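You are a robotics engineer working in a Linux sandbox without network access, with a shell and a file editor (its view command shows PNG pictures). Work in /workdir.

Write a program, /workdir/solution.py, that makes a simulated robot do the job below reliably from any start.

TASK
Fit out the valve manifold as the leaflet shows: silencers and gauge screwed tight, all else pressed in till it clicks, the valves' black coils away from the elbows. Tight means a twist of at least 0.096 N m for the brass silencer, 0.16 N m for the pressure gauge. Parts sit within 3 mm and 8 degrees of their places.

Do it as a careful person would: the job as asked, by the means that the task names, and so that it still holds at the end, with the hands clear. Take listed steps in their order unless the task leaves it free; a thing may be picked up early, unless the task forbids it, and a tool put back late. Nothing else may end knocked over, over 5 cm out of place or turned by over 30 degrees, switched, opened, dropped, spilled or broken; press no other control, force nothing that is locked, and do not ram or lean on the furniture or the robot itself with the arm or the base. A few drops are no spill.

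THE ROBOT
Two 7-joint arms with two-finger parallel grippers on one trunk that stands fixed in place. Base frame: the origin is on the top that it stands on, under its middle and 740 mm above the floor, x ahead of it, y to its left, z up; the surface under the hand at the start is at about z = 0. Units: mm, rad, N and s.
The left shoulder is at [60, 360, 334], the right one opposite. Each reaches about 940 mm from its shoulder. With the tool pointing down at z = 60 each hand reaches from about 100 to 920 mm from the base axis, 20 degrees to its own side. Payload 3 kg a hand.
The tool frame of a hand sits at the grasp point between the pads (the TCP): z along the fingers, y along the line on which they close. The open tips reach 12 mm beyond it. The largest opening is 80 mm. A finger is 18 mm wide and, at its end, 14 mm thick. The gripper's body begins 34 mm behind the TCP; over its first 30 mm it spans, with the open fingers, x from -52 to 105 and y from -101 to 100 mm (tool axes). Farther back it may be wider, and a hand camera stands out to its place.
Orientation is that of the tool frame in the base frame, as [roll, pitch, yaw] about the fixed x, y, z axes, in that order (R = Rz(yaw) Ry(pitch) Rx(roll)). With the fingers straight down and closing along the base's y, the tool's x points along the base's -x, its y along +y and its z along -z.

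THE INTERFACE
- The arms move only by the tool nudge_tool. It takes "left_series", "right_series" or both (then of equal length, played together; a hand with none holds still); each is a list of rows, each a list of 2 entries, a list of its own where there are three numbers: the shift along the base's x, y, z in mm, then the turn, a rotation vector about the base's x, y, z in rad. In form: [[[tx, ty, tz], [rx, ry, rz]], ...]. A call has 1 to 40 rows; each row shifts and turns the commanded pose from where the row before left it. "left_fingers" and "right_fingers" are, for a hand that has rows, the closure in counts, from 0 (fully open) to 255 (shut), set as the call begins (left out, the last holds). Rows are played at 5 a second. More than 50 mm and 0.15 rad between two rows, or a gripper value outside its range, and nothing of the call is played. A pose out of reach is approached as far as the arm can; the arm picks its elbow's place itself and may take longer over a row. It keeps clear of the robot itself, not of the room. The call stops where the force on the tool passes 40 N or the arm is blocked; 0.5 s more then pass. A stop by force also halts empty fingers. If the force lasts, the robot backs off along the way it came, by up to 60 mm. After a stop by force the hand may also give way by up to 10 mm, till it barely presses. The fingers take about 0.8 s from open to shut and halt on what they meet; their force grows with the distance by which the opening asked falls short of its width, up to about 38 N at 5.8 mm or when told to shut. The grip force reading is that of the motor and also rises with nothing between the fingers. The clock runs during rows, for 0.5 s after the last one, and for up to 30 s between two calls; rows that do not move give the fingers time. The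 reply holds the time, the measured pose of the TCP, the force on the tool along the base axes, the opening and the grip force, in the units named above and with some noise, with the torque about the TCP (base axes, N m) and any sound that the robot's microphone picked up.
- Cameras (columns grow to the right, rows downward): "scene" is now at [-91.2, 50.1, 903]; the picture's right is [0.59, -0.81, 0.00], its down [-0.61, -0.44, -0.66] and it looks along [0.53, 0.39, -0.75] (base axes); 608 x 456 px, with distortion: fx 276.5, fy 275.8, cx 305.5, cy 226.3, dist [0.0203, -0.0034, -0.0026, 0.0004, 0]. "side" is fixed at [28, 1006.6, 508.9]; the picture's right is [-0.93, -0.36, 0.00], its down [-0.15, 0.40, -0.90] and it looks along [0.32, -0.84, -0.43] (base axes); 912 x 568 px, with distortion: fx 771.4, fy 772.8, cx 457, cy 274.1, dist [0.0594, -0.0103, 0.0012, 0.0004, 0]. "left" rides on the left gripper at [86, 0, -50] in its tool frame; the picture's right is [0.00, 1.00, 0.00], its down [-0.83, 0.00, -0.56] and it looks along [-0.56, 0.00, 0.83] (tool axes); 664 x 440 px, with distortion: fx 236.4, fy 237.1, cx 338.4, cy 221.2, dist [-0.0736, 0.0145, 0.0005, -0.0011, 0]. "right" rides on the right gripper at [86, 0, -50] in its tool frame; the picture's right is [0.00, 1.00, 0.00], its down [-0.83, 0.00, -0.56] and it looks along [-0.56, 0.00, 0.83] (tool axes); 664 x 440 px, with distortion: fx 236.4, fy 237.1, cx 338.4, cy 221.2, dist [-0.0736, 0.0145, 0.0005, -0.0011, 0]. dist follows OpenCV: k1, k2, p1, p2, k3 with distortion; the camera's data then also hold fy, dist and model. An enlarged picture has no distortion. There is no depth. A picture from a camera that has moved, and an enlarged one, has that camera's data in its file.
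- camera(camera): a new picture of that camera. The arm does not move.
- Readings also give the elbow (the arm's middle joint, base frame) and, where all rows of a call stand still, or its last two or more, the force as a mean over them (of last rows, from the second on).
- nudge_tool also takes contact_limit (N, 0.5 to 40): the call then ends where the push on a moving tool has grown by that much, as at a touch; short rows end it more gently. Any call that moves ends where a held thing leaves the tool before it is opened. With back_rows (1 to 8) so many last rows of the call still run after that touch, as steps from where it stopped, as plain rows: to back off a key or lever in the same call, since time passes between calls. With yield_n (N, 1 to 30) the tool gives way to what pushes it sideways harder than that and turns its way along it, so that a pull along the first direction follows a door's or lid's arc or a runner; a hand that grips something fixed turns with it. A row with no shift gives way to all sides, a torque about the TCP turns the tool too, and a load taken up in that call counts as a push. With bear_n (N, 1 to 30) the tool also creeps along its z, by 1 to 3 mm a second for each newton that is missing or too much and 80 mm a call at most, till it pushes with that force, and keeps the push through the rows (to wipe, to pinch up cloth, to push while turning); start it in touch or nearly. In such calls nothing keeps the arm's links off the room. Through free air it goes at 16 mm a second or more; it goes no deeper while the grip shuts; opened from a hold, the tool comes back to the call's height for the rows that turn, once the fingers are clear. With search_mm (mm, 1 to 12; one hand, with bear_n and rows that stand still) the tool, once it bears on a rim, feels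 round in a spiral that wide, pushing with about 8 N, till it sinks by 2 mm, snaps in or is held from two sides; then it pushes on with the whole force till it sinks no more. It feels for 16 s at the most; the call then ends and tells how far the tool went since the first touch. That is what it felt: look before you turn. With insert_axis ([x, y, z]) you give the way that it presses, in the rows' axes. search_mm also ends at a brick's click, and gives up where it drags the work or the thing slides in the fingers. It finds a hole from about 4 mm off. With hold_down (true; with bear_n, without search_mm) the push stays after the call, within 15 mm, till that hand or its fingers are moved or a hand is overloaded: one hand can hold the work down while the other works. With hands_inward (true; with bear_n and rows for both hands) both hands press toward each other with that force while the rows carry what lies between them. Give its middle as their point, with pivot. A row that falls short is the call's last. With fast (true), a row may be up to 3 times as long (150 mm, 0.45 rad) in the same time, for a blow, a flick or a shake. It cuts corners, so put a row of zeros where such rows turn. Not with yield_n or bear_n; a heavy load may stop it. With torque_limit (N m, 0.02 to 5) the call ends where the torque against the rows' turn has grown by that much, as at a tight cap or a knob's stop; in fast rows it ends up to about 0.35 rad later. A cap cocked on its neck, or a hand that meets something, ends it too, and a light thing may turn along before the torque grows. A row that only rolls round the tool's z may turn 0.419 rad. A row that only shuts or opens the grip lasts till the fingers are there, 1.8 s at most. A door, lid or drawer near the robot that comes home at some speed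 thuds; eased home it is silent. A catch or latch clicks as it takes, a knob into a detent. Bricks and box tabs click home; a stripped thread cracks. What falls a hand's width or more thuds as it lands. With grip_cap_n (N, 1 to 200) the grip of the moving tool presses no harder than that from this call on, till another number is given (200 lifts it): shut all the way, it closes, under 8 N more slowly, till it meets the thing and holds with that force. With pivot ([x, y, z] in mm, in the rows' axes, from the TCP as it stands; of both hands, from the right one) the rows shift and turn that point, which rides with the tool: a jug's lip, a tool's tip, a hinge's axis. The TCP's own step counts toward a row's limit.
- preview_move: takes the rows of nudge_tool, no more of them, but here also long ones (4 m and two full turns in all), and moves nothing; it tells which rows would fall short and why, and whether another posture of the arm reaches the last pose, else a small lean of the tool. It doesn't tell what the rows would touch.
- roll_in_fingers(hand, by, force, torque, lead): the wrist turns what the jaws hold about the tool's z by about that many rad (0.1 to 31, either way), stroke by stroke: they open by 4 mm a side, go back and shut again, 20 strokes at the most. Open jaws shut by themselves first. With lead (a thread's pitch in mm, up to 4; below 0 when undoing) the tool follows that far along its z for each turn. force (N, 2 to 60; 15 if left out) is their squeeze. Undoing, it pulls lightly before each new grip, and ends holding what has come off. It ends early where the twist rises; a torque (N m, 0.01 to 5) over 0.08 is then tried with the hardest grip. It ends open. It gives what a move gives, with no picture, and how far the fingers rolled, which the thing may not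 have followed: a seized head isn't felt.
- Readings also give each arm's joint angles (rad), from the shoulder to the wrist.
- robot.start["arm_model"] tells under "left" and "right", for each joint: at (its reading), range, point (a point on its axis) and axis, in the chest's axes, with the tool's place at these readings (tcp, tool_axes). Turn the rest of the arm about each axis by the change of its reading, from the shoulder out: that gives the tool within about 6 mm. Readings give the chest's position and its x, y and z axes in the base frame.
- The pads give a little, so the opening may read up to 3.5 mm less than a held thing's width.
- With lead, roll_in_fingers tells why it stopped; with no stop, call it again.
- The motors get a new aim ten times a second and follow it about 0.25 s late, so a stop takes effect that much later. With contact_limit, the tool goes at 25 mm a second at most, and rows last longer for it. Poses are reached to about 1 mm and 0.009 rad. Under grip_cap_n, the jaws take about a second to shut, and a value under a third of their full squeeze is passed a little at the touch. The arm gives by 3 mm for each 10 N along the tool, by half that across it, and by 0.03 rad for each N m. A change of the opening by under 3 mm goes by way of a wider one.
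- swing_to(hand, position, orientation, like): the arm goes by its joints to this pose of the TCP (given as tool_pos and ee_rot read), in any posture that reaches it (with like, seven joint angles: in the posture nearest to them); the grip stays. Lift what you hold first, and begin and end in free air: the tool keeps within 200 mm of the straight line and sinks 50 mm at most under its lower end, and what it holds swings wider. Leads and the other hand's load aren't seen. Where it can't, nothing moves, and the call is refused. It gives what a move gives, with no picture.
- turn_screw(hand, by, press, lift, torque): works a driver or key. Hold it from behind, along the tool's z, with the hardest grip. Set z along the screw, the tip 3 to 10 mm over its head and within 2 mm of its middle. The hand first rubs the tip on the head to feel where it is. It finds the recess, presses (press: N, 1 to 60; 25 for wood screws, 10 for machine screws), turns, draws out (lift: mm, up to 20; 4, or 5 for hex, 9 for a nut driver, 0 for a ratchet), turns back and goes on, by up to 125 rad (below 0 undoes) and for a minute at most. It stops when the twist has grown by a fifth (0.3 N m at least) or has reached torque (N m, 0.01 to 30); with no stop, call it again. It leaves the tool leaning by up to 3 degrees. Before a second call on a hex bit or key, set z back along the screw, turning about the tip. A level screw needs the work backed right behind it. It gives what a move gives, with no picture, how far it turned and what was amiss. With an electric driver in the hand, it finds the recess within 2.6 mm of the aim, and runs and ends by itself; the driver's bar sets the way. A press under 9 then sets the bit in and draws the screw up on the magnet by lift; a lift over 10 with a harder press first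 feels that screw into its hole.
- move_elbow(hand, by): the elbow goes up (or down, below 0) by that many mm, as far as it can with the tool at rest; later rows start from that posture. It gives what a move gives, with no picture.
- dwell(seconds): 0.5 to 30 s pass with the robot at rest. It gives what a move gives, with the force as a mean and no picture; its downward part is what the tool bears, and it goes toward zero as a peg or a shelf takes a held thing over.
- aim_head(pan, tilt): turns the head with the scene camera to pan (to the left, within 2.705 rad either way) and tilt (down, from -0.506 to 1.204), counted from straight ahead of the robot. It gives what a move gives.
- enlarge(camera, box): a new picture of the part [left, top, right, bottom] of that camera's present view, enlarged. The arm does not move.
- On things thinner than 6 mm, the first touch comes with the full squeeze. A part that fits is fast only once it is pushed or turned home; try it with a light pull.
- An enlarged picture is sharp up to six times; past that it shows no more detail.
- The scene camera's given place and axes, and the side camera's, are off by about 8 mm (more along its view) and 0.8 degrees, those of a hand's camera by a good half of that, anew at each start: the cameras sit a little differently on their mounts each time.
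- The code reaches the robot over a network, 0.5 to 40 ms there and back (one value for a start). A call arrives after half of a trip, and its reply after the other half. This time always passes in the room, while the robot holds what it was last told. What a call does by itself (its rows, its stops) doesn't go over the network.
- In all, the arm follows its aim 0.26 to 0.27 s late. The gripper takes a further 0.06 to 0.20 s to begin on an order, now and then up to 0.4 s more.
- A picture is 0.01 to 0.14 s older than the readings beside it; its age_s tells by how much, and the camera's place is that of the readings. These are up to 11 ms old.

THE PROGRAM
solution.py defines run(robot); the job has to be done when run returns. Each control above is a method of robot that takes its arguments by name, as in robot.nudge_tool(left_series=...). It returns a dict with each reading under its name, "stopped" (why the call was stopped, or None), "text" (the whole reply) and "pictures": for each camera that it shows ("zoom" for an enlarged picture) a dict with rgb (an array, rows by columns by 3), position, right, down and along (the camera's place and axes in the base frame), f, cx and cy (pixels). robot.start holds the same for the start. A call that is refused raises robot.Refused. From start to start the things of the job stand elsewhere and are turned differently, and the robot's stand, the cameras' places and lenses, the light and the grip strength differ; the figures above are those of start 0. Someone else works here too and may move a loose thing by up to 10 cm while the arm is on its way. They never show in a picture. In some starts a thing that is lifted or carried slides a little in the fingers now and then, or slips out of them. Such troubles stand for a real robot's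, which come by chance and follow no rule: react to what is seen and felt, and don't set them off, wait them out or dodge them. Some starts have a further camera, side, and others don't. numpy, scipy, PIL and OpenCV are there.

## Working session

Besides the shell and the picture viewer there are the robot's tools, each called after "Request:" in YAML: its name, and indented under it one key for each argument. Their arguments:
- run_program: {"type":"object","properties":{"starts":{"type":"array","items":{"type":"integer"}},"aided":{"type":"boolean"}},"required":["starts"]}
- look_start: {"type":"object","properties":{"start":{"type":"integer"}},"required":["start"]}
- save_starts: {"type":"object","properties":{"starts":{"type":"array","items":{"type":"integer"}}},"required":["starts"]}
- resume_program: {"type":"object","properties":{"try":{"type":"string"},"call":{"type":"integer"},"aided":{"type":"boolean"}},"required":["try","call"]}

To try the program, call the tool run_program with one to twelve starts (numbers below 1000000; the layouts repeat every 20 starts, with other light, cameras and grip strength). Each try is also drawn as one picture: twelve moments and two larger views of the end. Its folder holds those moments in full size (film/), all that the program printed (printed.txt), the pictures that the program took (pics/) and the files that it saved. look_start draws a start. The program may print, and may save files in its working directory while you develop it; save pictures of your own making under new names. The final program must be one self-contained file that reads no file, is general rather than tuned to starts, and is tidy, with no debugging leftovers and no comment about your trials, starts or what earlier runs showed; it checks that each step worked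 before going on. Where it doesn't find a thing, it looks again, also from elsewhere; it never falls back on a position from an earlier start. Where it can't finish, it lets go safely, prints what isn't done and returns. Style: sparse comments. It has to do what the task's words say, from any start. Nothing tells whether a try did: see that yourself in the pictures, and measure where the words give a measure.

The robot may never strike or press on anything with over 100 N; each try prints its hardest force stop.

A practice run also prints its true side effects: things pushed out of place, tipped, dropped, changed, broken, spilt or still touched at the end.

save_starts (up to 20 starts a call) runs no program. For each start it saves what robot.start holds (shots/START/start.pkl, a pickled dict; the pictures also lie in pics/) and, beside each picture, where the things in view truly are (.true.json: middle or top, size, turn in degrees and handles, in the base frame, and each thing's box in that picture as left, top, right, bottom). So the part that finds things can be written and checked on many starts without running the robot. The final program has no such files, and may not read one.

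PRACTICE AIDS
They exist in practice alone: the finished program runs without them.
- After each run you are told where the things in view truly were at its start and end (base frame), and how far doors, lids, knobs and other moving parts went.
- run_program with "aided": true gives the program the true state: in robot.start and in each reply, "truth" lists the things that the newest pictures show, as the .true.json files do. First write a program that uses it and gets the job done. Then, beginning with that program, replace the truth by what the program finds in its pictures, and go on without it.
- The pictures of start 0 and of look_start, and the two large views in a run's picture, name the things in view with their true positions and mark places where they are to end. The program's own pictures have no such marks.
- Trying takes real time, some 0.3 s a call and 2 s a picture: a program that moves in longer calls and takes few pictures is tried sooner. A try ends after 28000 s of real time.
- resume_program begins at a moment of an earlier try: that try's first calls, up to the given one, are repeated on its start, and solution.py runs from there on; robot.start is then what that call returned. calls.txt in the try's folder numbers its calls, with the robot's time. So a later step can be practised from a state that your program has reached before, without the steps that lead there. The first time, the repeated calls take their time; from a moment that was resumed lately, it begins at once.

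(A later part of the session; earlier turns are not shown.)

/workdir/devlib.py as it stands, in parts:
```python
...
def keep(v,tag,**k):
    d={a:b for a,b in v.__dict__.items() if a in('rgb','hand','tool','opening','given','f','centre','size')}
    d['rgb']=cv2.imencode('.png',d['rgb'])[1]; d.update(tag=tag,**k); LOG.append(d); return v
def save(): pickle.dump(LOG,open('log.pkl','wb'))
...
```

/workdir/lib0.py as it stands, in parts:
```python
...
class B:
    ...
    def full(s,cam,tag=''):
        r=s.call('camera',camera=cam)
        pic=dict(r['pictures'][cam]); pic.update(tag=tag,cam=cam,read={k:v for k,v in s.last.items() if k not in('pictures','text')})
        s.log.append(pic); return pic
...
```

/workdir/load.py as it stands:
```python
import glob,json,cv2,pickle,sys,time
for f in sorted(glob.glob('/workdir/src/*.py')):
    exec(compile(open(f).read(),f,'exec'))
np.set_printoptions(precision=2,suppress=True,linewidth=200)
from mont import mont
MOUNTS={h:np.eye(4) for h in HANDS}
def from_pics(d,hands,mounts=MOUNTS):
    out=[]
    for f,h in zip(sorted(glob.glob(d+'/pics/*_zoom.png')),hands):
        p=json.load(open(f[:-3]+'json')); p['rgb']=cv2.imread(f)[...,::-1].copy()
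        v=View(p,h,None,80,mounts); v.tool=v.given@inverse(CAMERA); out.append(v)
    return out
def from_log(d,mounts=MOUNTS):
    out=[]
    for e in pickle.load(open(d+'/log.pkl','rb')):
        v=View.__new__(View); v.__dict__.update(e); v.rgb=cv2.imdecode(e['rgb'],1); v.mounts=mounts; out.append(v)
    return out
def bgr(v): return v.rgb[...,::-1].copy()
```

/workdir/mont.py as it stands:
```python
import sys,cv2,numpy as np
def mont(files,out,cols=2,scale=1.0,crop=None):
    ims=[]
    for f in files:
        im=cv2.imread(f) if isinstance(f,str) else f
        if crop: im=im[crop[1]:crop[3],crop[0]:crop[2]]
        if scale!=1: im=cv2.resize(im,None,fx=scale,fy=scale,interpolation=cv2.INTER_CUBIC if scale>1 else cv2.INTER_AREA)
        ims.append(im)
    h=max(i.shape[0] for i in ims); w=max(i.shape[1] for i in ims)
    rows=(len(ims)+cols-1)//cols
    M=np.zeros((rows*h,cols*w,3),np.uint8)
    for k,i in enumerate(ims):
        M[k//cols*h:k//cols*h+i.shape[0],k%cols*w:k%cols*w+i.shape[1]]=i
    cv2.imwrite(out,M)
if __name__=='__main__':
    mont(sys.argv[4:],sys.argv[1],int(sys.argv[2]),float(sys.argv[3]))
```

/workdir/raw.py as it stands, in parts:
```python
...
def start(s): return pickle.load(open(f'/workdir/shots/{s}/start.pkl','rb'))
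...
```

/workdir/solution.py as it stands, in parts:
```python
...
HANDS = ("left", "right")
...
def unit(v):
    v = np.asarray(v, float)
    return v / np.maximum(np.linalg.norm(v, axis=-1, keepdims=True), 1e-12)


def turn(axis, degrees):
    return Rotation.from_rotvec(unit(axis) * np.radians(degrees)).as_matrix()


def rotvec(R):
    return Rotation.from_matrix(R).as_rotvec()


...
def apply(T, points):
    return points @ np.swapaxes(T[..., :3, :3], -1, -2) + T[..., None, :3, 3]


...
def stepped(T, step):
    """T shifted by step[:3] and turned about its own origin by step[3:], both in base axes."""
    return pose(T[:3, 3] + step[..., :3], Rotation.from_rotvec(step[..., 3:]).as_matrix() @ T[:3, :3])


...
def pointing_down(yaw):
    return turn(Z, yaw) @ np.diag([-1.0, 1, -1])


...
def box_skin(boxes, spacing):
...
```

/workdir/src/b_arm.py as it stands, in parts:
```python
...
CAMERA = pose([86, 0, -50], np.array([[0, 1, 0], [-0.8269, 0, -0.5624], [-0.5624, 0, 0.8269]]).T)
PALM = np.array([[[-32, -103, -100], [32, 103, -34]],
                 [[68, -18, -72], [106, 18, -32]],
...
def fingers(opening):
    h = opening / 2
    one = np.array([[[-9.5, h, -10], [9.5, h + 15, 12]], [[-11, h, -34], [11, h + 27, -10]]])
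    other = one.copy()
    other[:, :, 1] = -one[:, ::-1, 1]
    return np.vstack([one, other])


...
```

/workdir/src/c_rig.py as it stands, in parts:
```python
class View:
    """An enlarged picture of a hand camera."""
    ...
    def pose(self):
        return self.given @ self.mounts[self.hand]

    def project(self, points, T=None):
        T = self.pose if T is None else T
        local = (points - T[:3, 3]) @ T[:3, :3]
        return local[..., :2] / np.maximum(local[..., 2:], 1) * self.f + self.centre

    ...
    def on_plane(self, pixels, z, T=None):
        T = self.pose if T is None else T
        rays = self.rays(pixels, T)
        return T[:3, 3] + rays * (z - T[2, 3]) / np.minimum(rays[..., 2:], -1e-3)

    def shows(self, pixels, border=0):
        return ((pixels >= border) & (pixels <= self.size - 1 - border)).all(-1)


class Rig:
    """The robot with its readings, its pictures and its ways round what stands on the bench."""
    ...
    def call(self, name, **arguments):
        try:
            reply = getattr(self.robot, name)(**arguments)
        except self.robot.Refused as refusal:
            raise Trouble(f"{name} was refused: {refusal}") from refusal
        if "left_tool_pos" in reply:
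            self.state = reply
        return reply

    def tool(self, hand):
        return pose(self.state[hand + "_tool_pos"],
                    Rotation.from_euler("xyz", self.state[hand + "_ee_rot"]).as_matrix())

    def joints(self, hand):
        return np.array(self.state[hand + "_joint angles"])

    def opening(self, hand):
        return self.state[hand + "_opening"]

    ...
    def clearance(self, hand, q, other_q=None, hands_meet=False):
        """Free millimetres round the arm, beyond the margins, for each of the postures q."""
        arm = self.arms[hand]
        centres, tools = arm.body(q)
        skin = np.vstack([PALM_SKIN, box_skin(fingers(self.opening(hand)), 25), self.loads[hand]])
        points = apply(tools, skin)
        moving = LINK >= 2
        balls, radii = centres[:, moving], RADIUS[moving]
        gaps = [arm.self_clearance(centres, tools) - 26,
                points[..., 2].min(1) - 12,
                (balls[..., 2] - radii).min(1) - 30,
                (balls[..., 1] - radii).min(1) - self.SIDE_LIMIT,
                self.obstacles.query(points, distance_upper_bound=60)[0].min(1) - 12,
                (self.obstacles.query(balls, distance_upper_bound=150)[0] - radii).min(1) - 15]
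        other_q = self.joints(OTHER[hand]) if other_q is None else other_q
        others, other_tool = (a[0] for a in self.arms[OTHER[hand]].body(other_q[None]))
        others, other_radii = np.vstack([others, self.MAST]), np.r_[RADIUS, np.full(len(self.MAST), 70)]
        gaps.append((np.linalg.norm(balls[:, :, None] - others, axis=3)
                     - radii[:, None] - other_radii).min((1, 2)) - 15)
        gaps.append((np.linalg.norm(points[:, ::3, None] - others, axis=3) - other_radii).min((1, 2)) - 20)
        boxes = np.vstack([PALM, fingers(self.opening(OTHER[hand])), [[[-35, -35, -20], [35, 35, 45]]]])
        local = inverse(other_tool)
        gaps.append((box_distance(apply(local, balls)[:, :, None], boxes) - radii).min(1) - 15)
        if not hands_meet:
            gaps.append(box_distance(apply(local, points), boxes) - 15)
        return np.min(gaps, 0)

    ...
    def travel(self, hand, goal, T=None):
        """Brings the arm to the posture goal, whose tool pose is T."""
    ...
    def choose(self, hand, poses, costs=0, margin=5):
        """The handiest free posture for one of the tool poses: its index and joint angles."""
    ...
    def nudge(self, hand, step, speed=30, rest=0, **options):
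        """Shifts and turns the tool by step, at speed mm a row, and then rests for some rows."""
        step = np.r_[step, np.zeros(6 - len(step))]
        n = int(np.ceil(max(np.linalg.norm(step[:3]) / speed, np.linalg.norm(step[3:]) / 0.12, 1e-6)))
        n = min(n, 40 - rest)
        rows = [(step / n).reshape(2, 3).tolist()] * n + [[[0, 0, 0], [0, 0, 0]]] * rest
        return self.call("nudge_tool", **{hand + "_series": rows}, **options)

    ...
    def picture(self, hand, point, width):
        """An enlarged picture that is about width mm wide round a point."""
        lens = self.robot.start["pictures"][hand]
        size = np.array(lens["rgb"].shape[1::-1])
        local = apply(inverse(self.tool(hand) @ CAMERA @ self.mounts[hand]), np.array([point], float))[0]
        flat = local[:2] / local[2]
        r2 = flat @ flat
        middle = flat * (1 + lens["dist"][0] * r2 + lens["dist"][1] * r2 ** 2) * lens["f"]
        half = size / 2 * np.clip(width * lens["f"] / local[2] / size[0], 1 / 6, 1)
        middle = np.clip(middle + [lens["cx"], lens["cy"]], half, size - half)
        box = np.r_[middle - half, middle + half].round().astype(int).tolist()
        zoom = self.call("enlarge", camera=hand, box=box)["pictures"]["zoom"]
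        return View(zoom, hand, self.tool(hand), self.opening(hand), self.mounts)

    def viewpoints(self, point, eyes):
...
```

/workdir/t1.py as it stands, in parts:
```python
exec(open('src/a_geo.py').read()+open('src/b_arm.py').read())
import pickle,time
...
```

View /workdir/v/a.png

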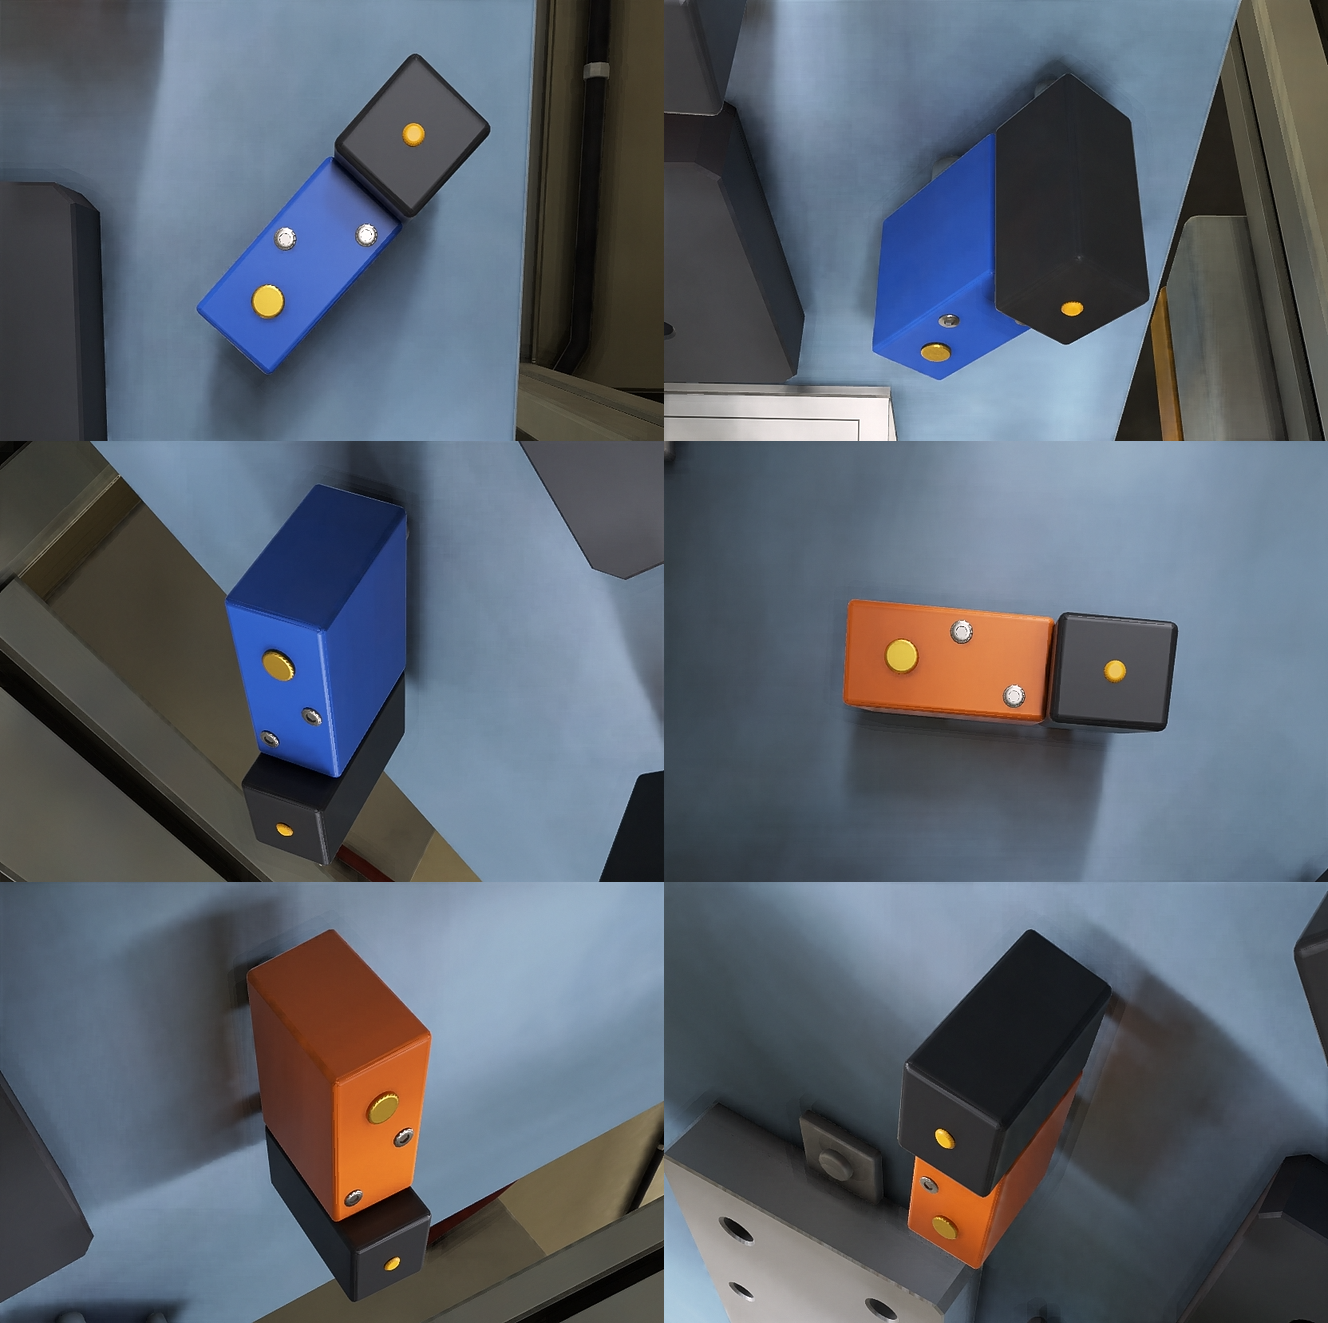

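View /workdir/v/b.png

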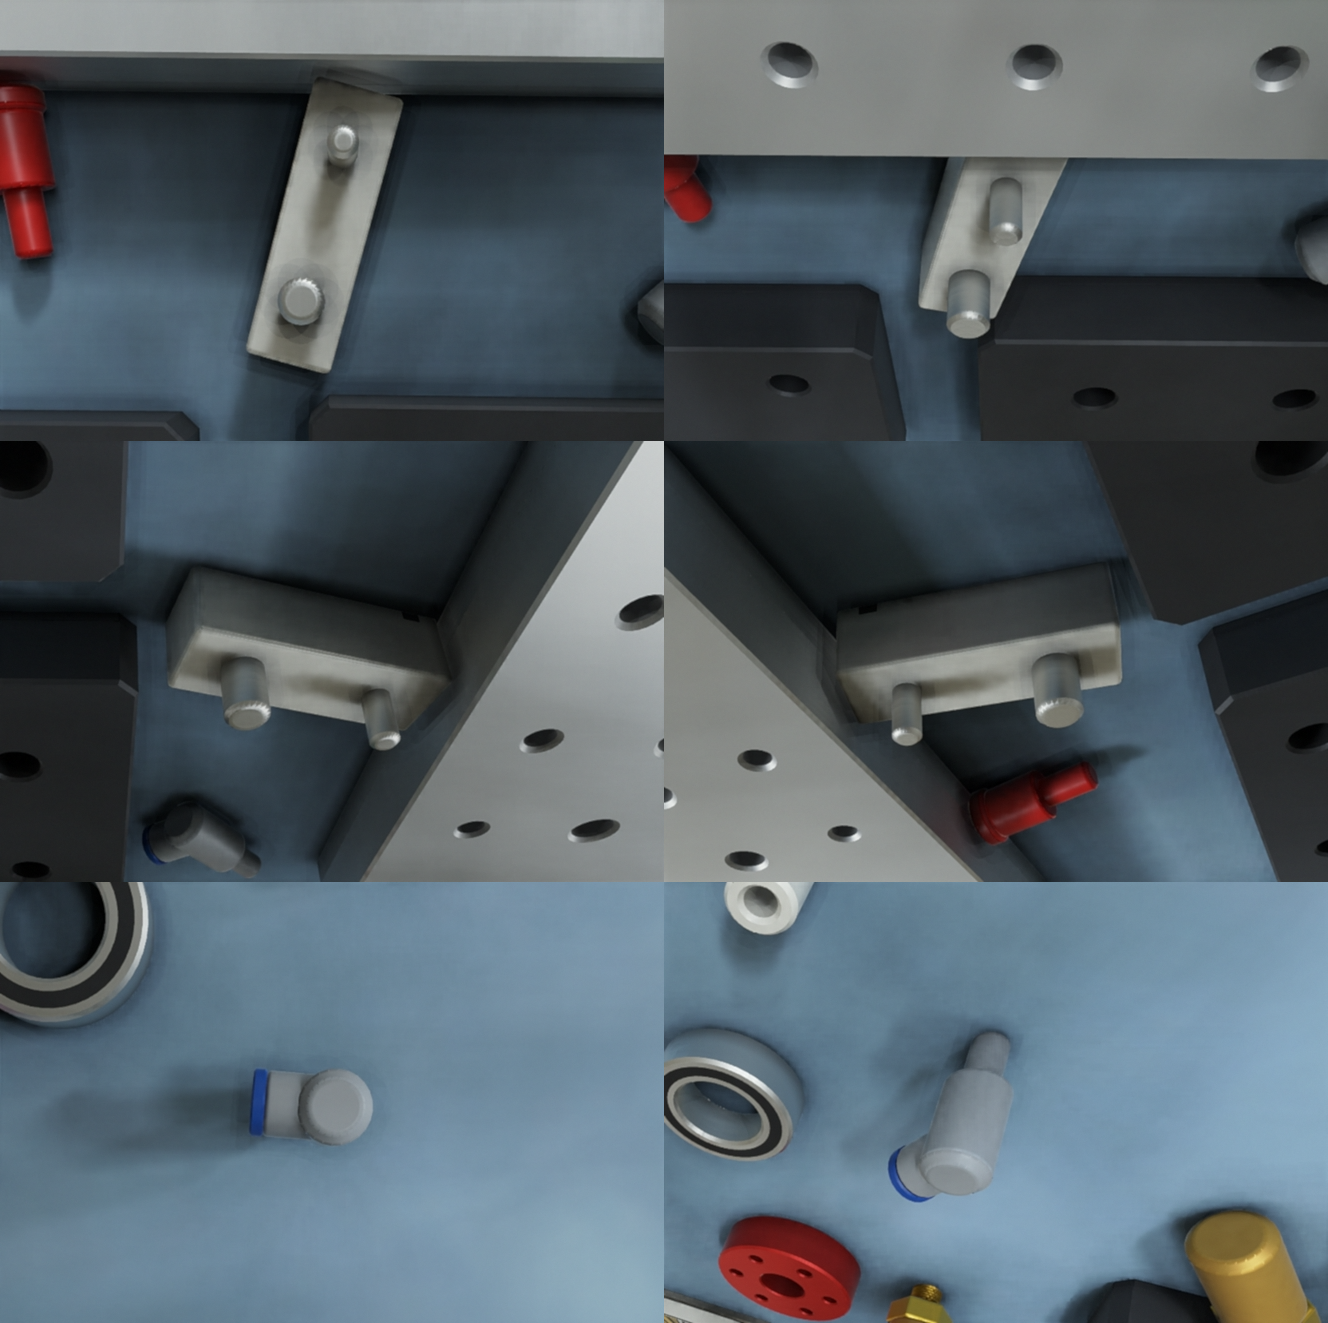

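View /workdir/v/c.png

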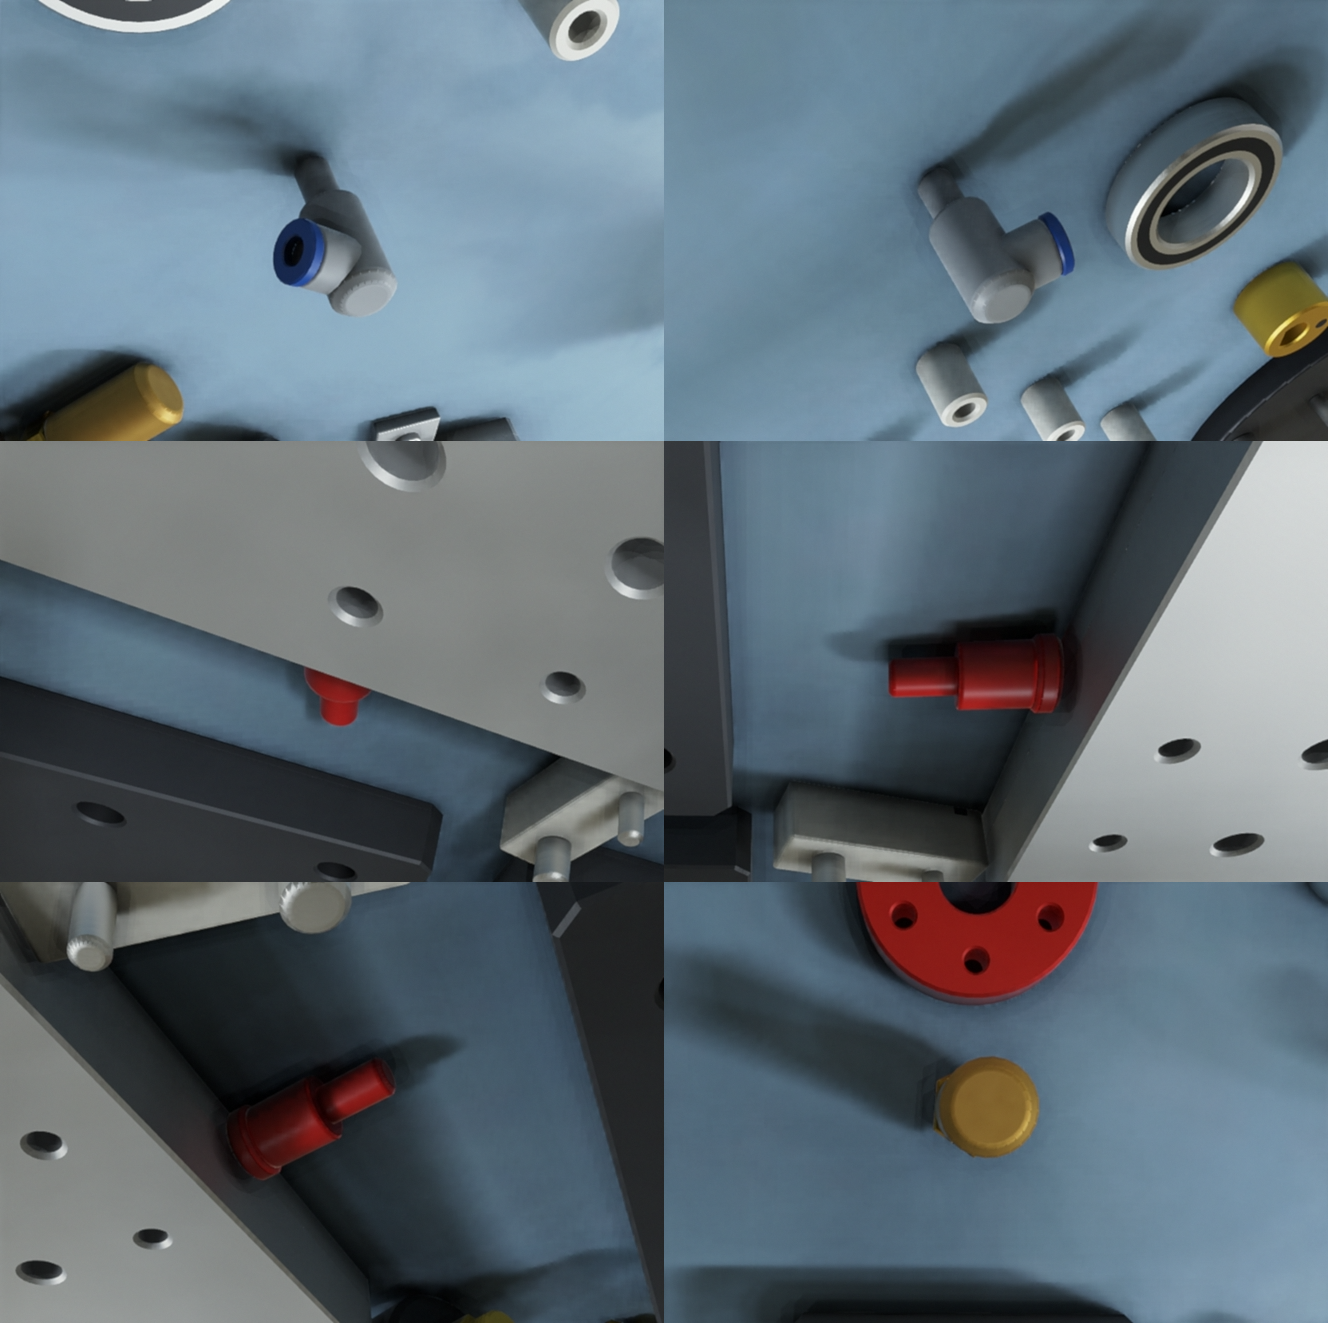

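View /workdir/v/d.png

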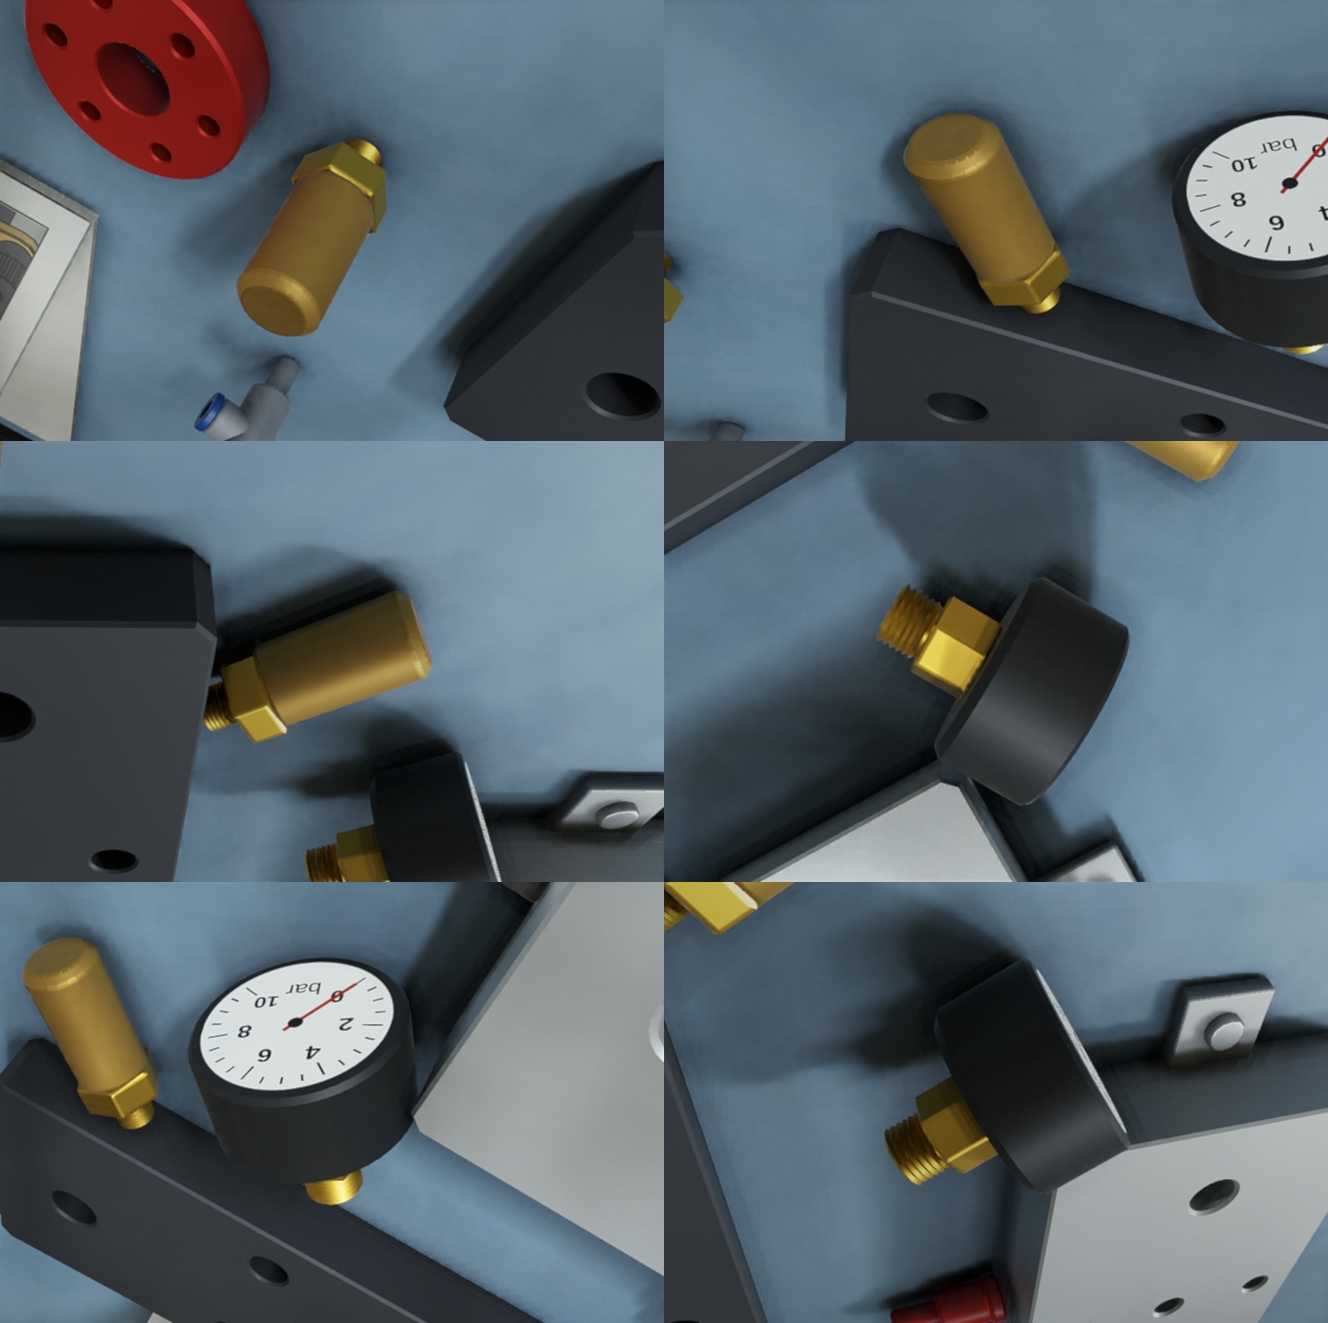

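```bash
cd /workdir; cat > cal3.py <<'E'
from load import *
V=from_pics('runs/006_start2',['left']*6+['right']*10+['left']*7+['right']*40)
MOUNTS.update(pickle.load(open('m006.pkl','rb')))
H=np.array([[x,y] for y in(63,27,-9,-45) for x in(-34,-1,29)]+[[-26,109],[26,109],[0,-103]],float)
def ortho(v,c,half,s,z):
    a,b=np.meshgrid(np.arange(half[0],-half[0],-s),np.arange(half[1],-half[1],-s),indexing='ij')
    uv=v.project(np.stack([c[0]+a,c[1]+b,z+0*a],-1)).astype(np.float32)
    return cv2.remap(bgr(v),uv[...,0],uv[...,1],cv2.INTER_CUBIC)
rows=[]
for k in (0,2,7,9,12,13,14,15,24):
    rows+= [ortho(V[k],H[i]+[250,150],(9,9),0.15,26) for i in (0,1,2,6,7,8,9,10,12,13,14)]
mont(rows,'v/a.png',11,1)
E
python3 cal3.py
```

```text
(no output)
```

View /workdir/v/a.png

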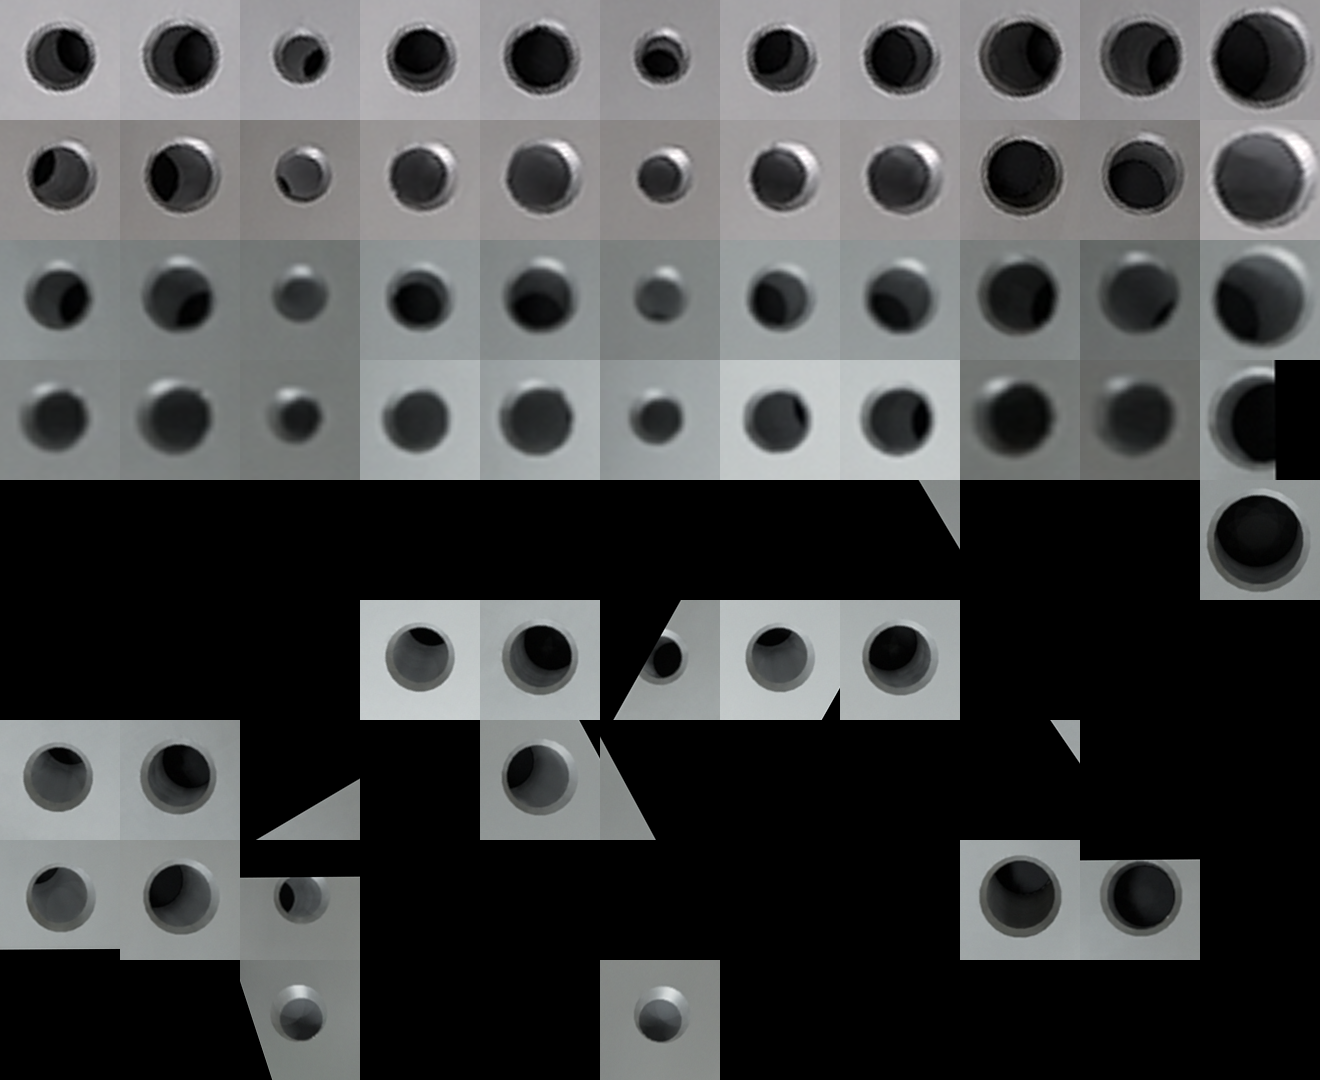

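```bash
cd /workdir; python3 - <<'E'
import re
s=open('src/b_arm.py').read()
old=s[s.index('PALM = np.array'):s.index('PALM_SKIN')]
s=s.replace(old,'''PALM = np.array([[[-22, -103, -60], [22, 103, -34]],
                 [[-31, -103, -105], [31, 103, -60]],
                 [[-54, -60, -86], [-20, 60, -43]],
                 [[67, -18, -92], [117, 18, -40]],
                 [[20, -12, -110], [86, 12, -55]],
                 [[-50, -100, -165], [50, 100, -105]]], float)
''')
old=s[s.index('    one = np.array'):s.index('    other = one.copy')]
s=s.replace(old,'''    one = np.array([[[-9, h, -6], [9, h + 14.5, 12]],
                    [[-10.7, h + 8, -14], [10.7, h + 22, -6]],
                    [[-10.7, h + 9, -34], [10.7, h + 27, -14]]])
''')
open('src/b_arm.py','w').write(s)
s=open('src/c_rig.py').read()
s=s.replace('''        box = np.r_[middle - half, middle + half].round().astype(int).tolist()
        zoom''','''        return self.enlarge(hand, np.r_[middle - half, middle + half])

    def enlarge(self, hand, box):
        box = np.round(box).astype(int).tolist()
        zoom''')
s=s.replace('''        return View(zoom, hand, self.tool(hand), self.opening(hand), self.mounts)
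''','''        view = View(zoom, hand, self.tool(hand), self.opening(hand), self.mounts)
        keep(view, TAG[0], q=[self.joints(h) for h in HANDS], time=self.state["time"], truth=TRUTH[0])  # DEV
        return view
''')
s=s.replace('''        if "left_tool_pos" in reply:
''','''        TRUTH[0] = reply.get("truth")  # DEV
        if "left_tool_pos" in reply:
''')
s+='''
    def sweep(self, hand, eye):
        """Four pictures that cover the bench under a camera at the eye."""
        turns = np.array([pointing_down(yaw) @ turn(Y, pitch) for yaw in (0, 180, 30, -30, 90, -90)
                          for pitch in (30, 15)])
        poses = pose(eye - turns @ CAMERA[:3, 3], turns)
        i, q = self.choose(hand, poses, np.repeat([0, 0, 1, 1, 3, 3], 2) + np.tile([0, 1], 6), margin=12)
        self.travel(hand, q, poses[i])
        height, width = self.robot.start["pictures"][hand]["rgb"].shape[:2]
        return [self.enlarge(hand, np.array([left, top, left + 0.37, top + 0.37]) * ([width, height] * 2))
                for left in (0.14, 0.49) for top in (0.02, 0.36)]
'''
open('src/c_rig.py','w').write(s)
s=open('devlib.py').read()
s=s.replace('LOG=[]','LOG=[]; TAG=["-"]; TRUTH=[None]')
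open('devlib.py','w').write(s)
E
cat > src/e_cal.py <<'E'


# ---------------------------------------------------------------- the manifold and the cameras' mounts

def hole_spots(view, z):
    """Pixels at the middles of round dark spots on light metal."""
    grey = cv2.GaussianBlur(view.rgb.astype(np.float32).mean(2), (0, 0), 1)
    scale = view.f / np.linalg.norm(view.on_plane(view.size / 2, z) - view.pose[:3, 3])
    around = cv2.morphologyEx(grey, cv2.MORPH_CLOSE, np.ones((int(scale * 20) | 1,) * 2, np.uint8))
    _, _, stats, middles = cv2.connectedComponentsWithStats(
        ((grey < 0.75 * around) & (around > 60)).astype(np.uint8))
    area = stats[:, 4] / scale ** 2
    return middles[(area > 12) & (area < 260) & (stats[:, 4] > 0.55 * stats[:, 2] * stats[:, 3])]


def find_manifold(views):
    """The manifold's rough pose from pictures taken at one place, or None."""
    spots = np.vstack([v.on_plane(hole_spots(v, PLATE_HEIGHT), PLATE_HEIGHT) for v in views]) @ [1, 1j, 0]
    pattern = HOLES[:, :2] @ [1, 1j]
    best, found = 13.5, None
    for i, j in ((0, 11), (2, 9), (1, 14), (10, 12)):
        turns = (spots[:, None] - spots) / (pattern[j] - pattern[i])
        for b, a in np.argwhere(np.abs(np.abs(turns) - 1) < 0.04):
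            misses = np.abs(((pattern - pattern[i]) * turns[b, a] + spots[a])[:, None] - spots).min(1)
            score = np.clip(2 - misses / 2, 0, 1).sum()
            if score > best:
                middle = spots[a] - pattern[i] * turns[b, a]
                best, found = score, pose([middle.real, middle.imag, PLATE_HEIGHT],
                                          turn(Z, np.angle(turns[b, a], deg=True)))
    return found


def rough_holes(view, plate):
    """Rows of hole number and pixel, from the dark spots."""
    pixels = hole_spots(view, plate[2, 3])
    if not len(pixels):
        return np.zeros((0, 3))
    offsets = view.on_plane(pixels, plate[2, 3]) - apply(plate, HOLES)[:, None]
    near = offsets[np.linalg.norm(offsets, axis=2) < 15]
    if not len(near):
        return np.zeros((0, 3))
    shift = near[(np.linalg.norm(near[:, None] - near, axis=2) < 3).sum(1).argmax()]
    hole, spot = np.nonzero(np.linalg.norm(offsets - shift, axis=2) < 3)
    return np.c_[hole, pixels[spot]]


def exact_holes(view, plate):
    """Rows of hole number and pixel, from both rims of each hole's chamfer."""
    grey = np.sqrt(cv2.GaussianBlur(view.rgb.astype(np.float32).mean(2), (0, 0), 0.9))
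    slopes = np.dstack([cv2.Sobel(grey, -1, 1, 0), cv2.Sobel(grey, -1, 0, 1)])
    grid = np.stack(np.meshgrid(*[np.linspace(-1, 1, 17)] * 2), -1).reshape(-1, 1, 2)
    rows = []
    for i, (hole, bore) in enumerate(zip(HOLES, BORES)):
        rims = view.project(apply(plate, hole + np.array([ring(bore + CHAMFER[0], 0, 40),
                                                          ring(bore, -CHAMFER[1], 40)])))
        if not view.shows(rims, 10).all():
            continue
        normals = unit(np.roll(rims, 1, 1) - np.roll(rims, -1, 1))[..., ::-1].reshape(-1, 2) * [1, -1]
        shift = np.zeros(2)
        for reach in (6, 1):
            tried = shift + grid * reach
            across = (sample(slopes, rims.reshape(-1, 2) + tried) * normals).sum(-1)
            shift = tried[np.sqrt(np.abs(across)).sum(1).argmax(), 0]
        rows.append([i, *(view.project(apply(plate, hole[None]))[0] + shift)])
    return np.reshape(rows, (-1, 3))


def calibrate(views, plate, mounts):
    """Corrects the mounts; gives the manifold's pose and what is left of the error in mm."""
    def unpack(x):
        return ({h: stepped(np.eye(4), x[6 * i:6 * i + 6]) for i, h in enumerate(HANDS)},
                pose(x[12:15], turn(Z, x[15])))

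    def misses(x):
        errors, T = unpack(x)
        holes = apply(T, HOLES)
        parts = [(v.on_plane(s[:, 1:], x[14], v.given @ errors[v.hand]) - holes[s[:, 0].astype(int)])[:, :2]
                 for v, s in zip(views, seen)]
        return np.r_[np.vstack(parts).ravel(), x[:12] * np.tile(np.repeat([0.005, 3], 3), 2)]

    x = np.r_[np.zeros(12), plate[:3, 3], np.degrees(rotvec(plate[:3, :3])[2])]
    for find, scatter in ((rough_holes, 0.5), (exact_holes, 0.1), (exact_holes, 0.1)):
        seen = [find(v, plate) for v in views]
        fit = least_squares(misses, x, x_scale="jac", loss="cauchy", f_scale=scatter) if find is exact_holes \
            else least_squares(misses, x, x_scale="jac", loss="soft_l1", f_scale=scatter)
        x = fit.x
        errors, plate = unpack(x)
        mounts.update(errors)
    return plate, np.percentile(np.abs(fit.fun), 80)
E
cat > src/d_things.py <<'E'


# ---------------------------------------------------------------- the things of the job

PLATE_HEIGHT = 26.0
STATIONS = (63, 27, -9, -45)
HOLES = np.array([[x, y, 0] for y in STATIONS for x in (-34, -1, 29)]
                 + [[-26, 109, 0], [26, 109, 0], [0, -103, 0]], float)
BORES = np.array([4.2, 4.7, 3.2] * 4 + [5.1, 5.1, 6.7])
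CHAMFER = [1.0, 1.2]


def ring(radius, z, n=24):
    angles = np.arange(n) * 2 * np.pi / n
    return np.c_[radius * np.cos(angles), radius * np.sin(angles), np.full(n, float(z))]


def sample(image, pixels):
    flat = pixels.reshape(len(pixels), -1, 2).astype(np.float32)
    values = cv2.remap(image, flat, None, cv2.INTER_LINEAR, borderMode=cv2.BORDER_REPLICATE)
    return values.reshape(pixels.shape[:-1] + image.shape[2:])
E
cat > m6.py <<'E'
def start_world():
    return cKDTree(box_skin([[[100,-600,0],[480,900,120]],[[480,-600,0],[700,900,200]],[[600,-600,0],[700,900,270]],[[690,-600,0],[700,900,900]]],12))
def park(rig,h):
    Ts=np.array([pose([400,-280 if h=='right' else 620,400],pointing_down(y)) for y in(0,45,-45)]); i,q=rig.choose(h,Ts); rig.travel(h,q,Ts[i])
def run(robot):
  try:
    t0=time.time(); rig=Rig(robot); rig.obstacles=start_world()
    for h in HANDS: rig.nudge(h,[0,0,370-rig.tool(h)[2,3]])
    park(rig,'left'); TAG[0]='sweep'; plate=None
    for x,y in((450,-200),(390,0),(450,180),(360,300)):
        vs=rig.sweep('right',np.array([x,y,370.])); p=find_manifold(vs); plate=plate if p is None else p
    print('rough',plate[:3,3],round(time.time()-t0))
    M=plate[:3,3]; views=[]
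    for h in HANDS[::-1]:
        if h=='left':
            park(rig,'right'); TAG[0]='sweep'
            for x,y in((450,M[1]+350),(390,M[1]+230)): rig.sweep('left',np.array([x,y,370.]))
        TAG[0]='cal'
        for k,yaw in enumerate((0,90,180,270,45)):
            turns=np.array([pointing_down(yaw+d)@turn(Y,p)@turn(X,r) for d in(0,20,-20,40,-40) for p in(0,15,30) for r in(0,15,-15)])
            sight=turns@(CAMERA[:3,2]-0.2*CAMERA[:3,1])
            poses=pose(M-(230,290)[k%2]*unit(sight)-turns@CAMERA[:3,3],turns)
            costs=np.repeat([0,.5,.5,1,1],9)+np.abs(np.degrees(np.arccos(-unit(sight)[:,2]))-22)/10
            try:
                i,q=rig.choose(h,poses,costs,margin=12); rig.travel(h,q,poses[i])
            except Trouble as e: print('FAIL',h,yaw,e); continue
            views+=[rig.picture(h,apply(plate,np.array([[0,y,0.]]))[0],135) for y in(80,-65)]
    plate,err=calibrate(views,plate,rig.mounts)
    print('plate',plate[:3,3],np.degrees(rotvec(plate[:3,:3])[2]).round(2),err.round(3),round(time.time()-t0),rig.state['time'])
  finally: save()
E
cat src/*.py devlib.py m6.py > solution.py; python3 -c "import solution"
```

```text
(no output)
```

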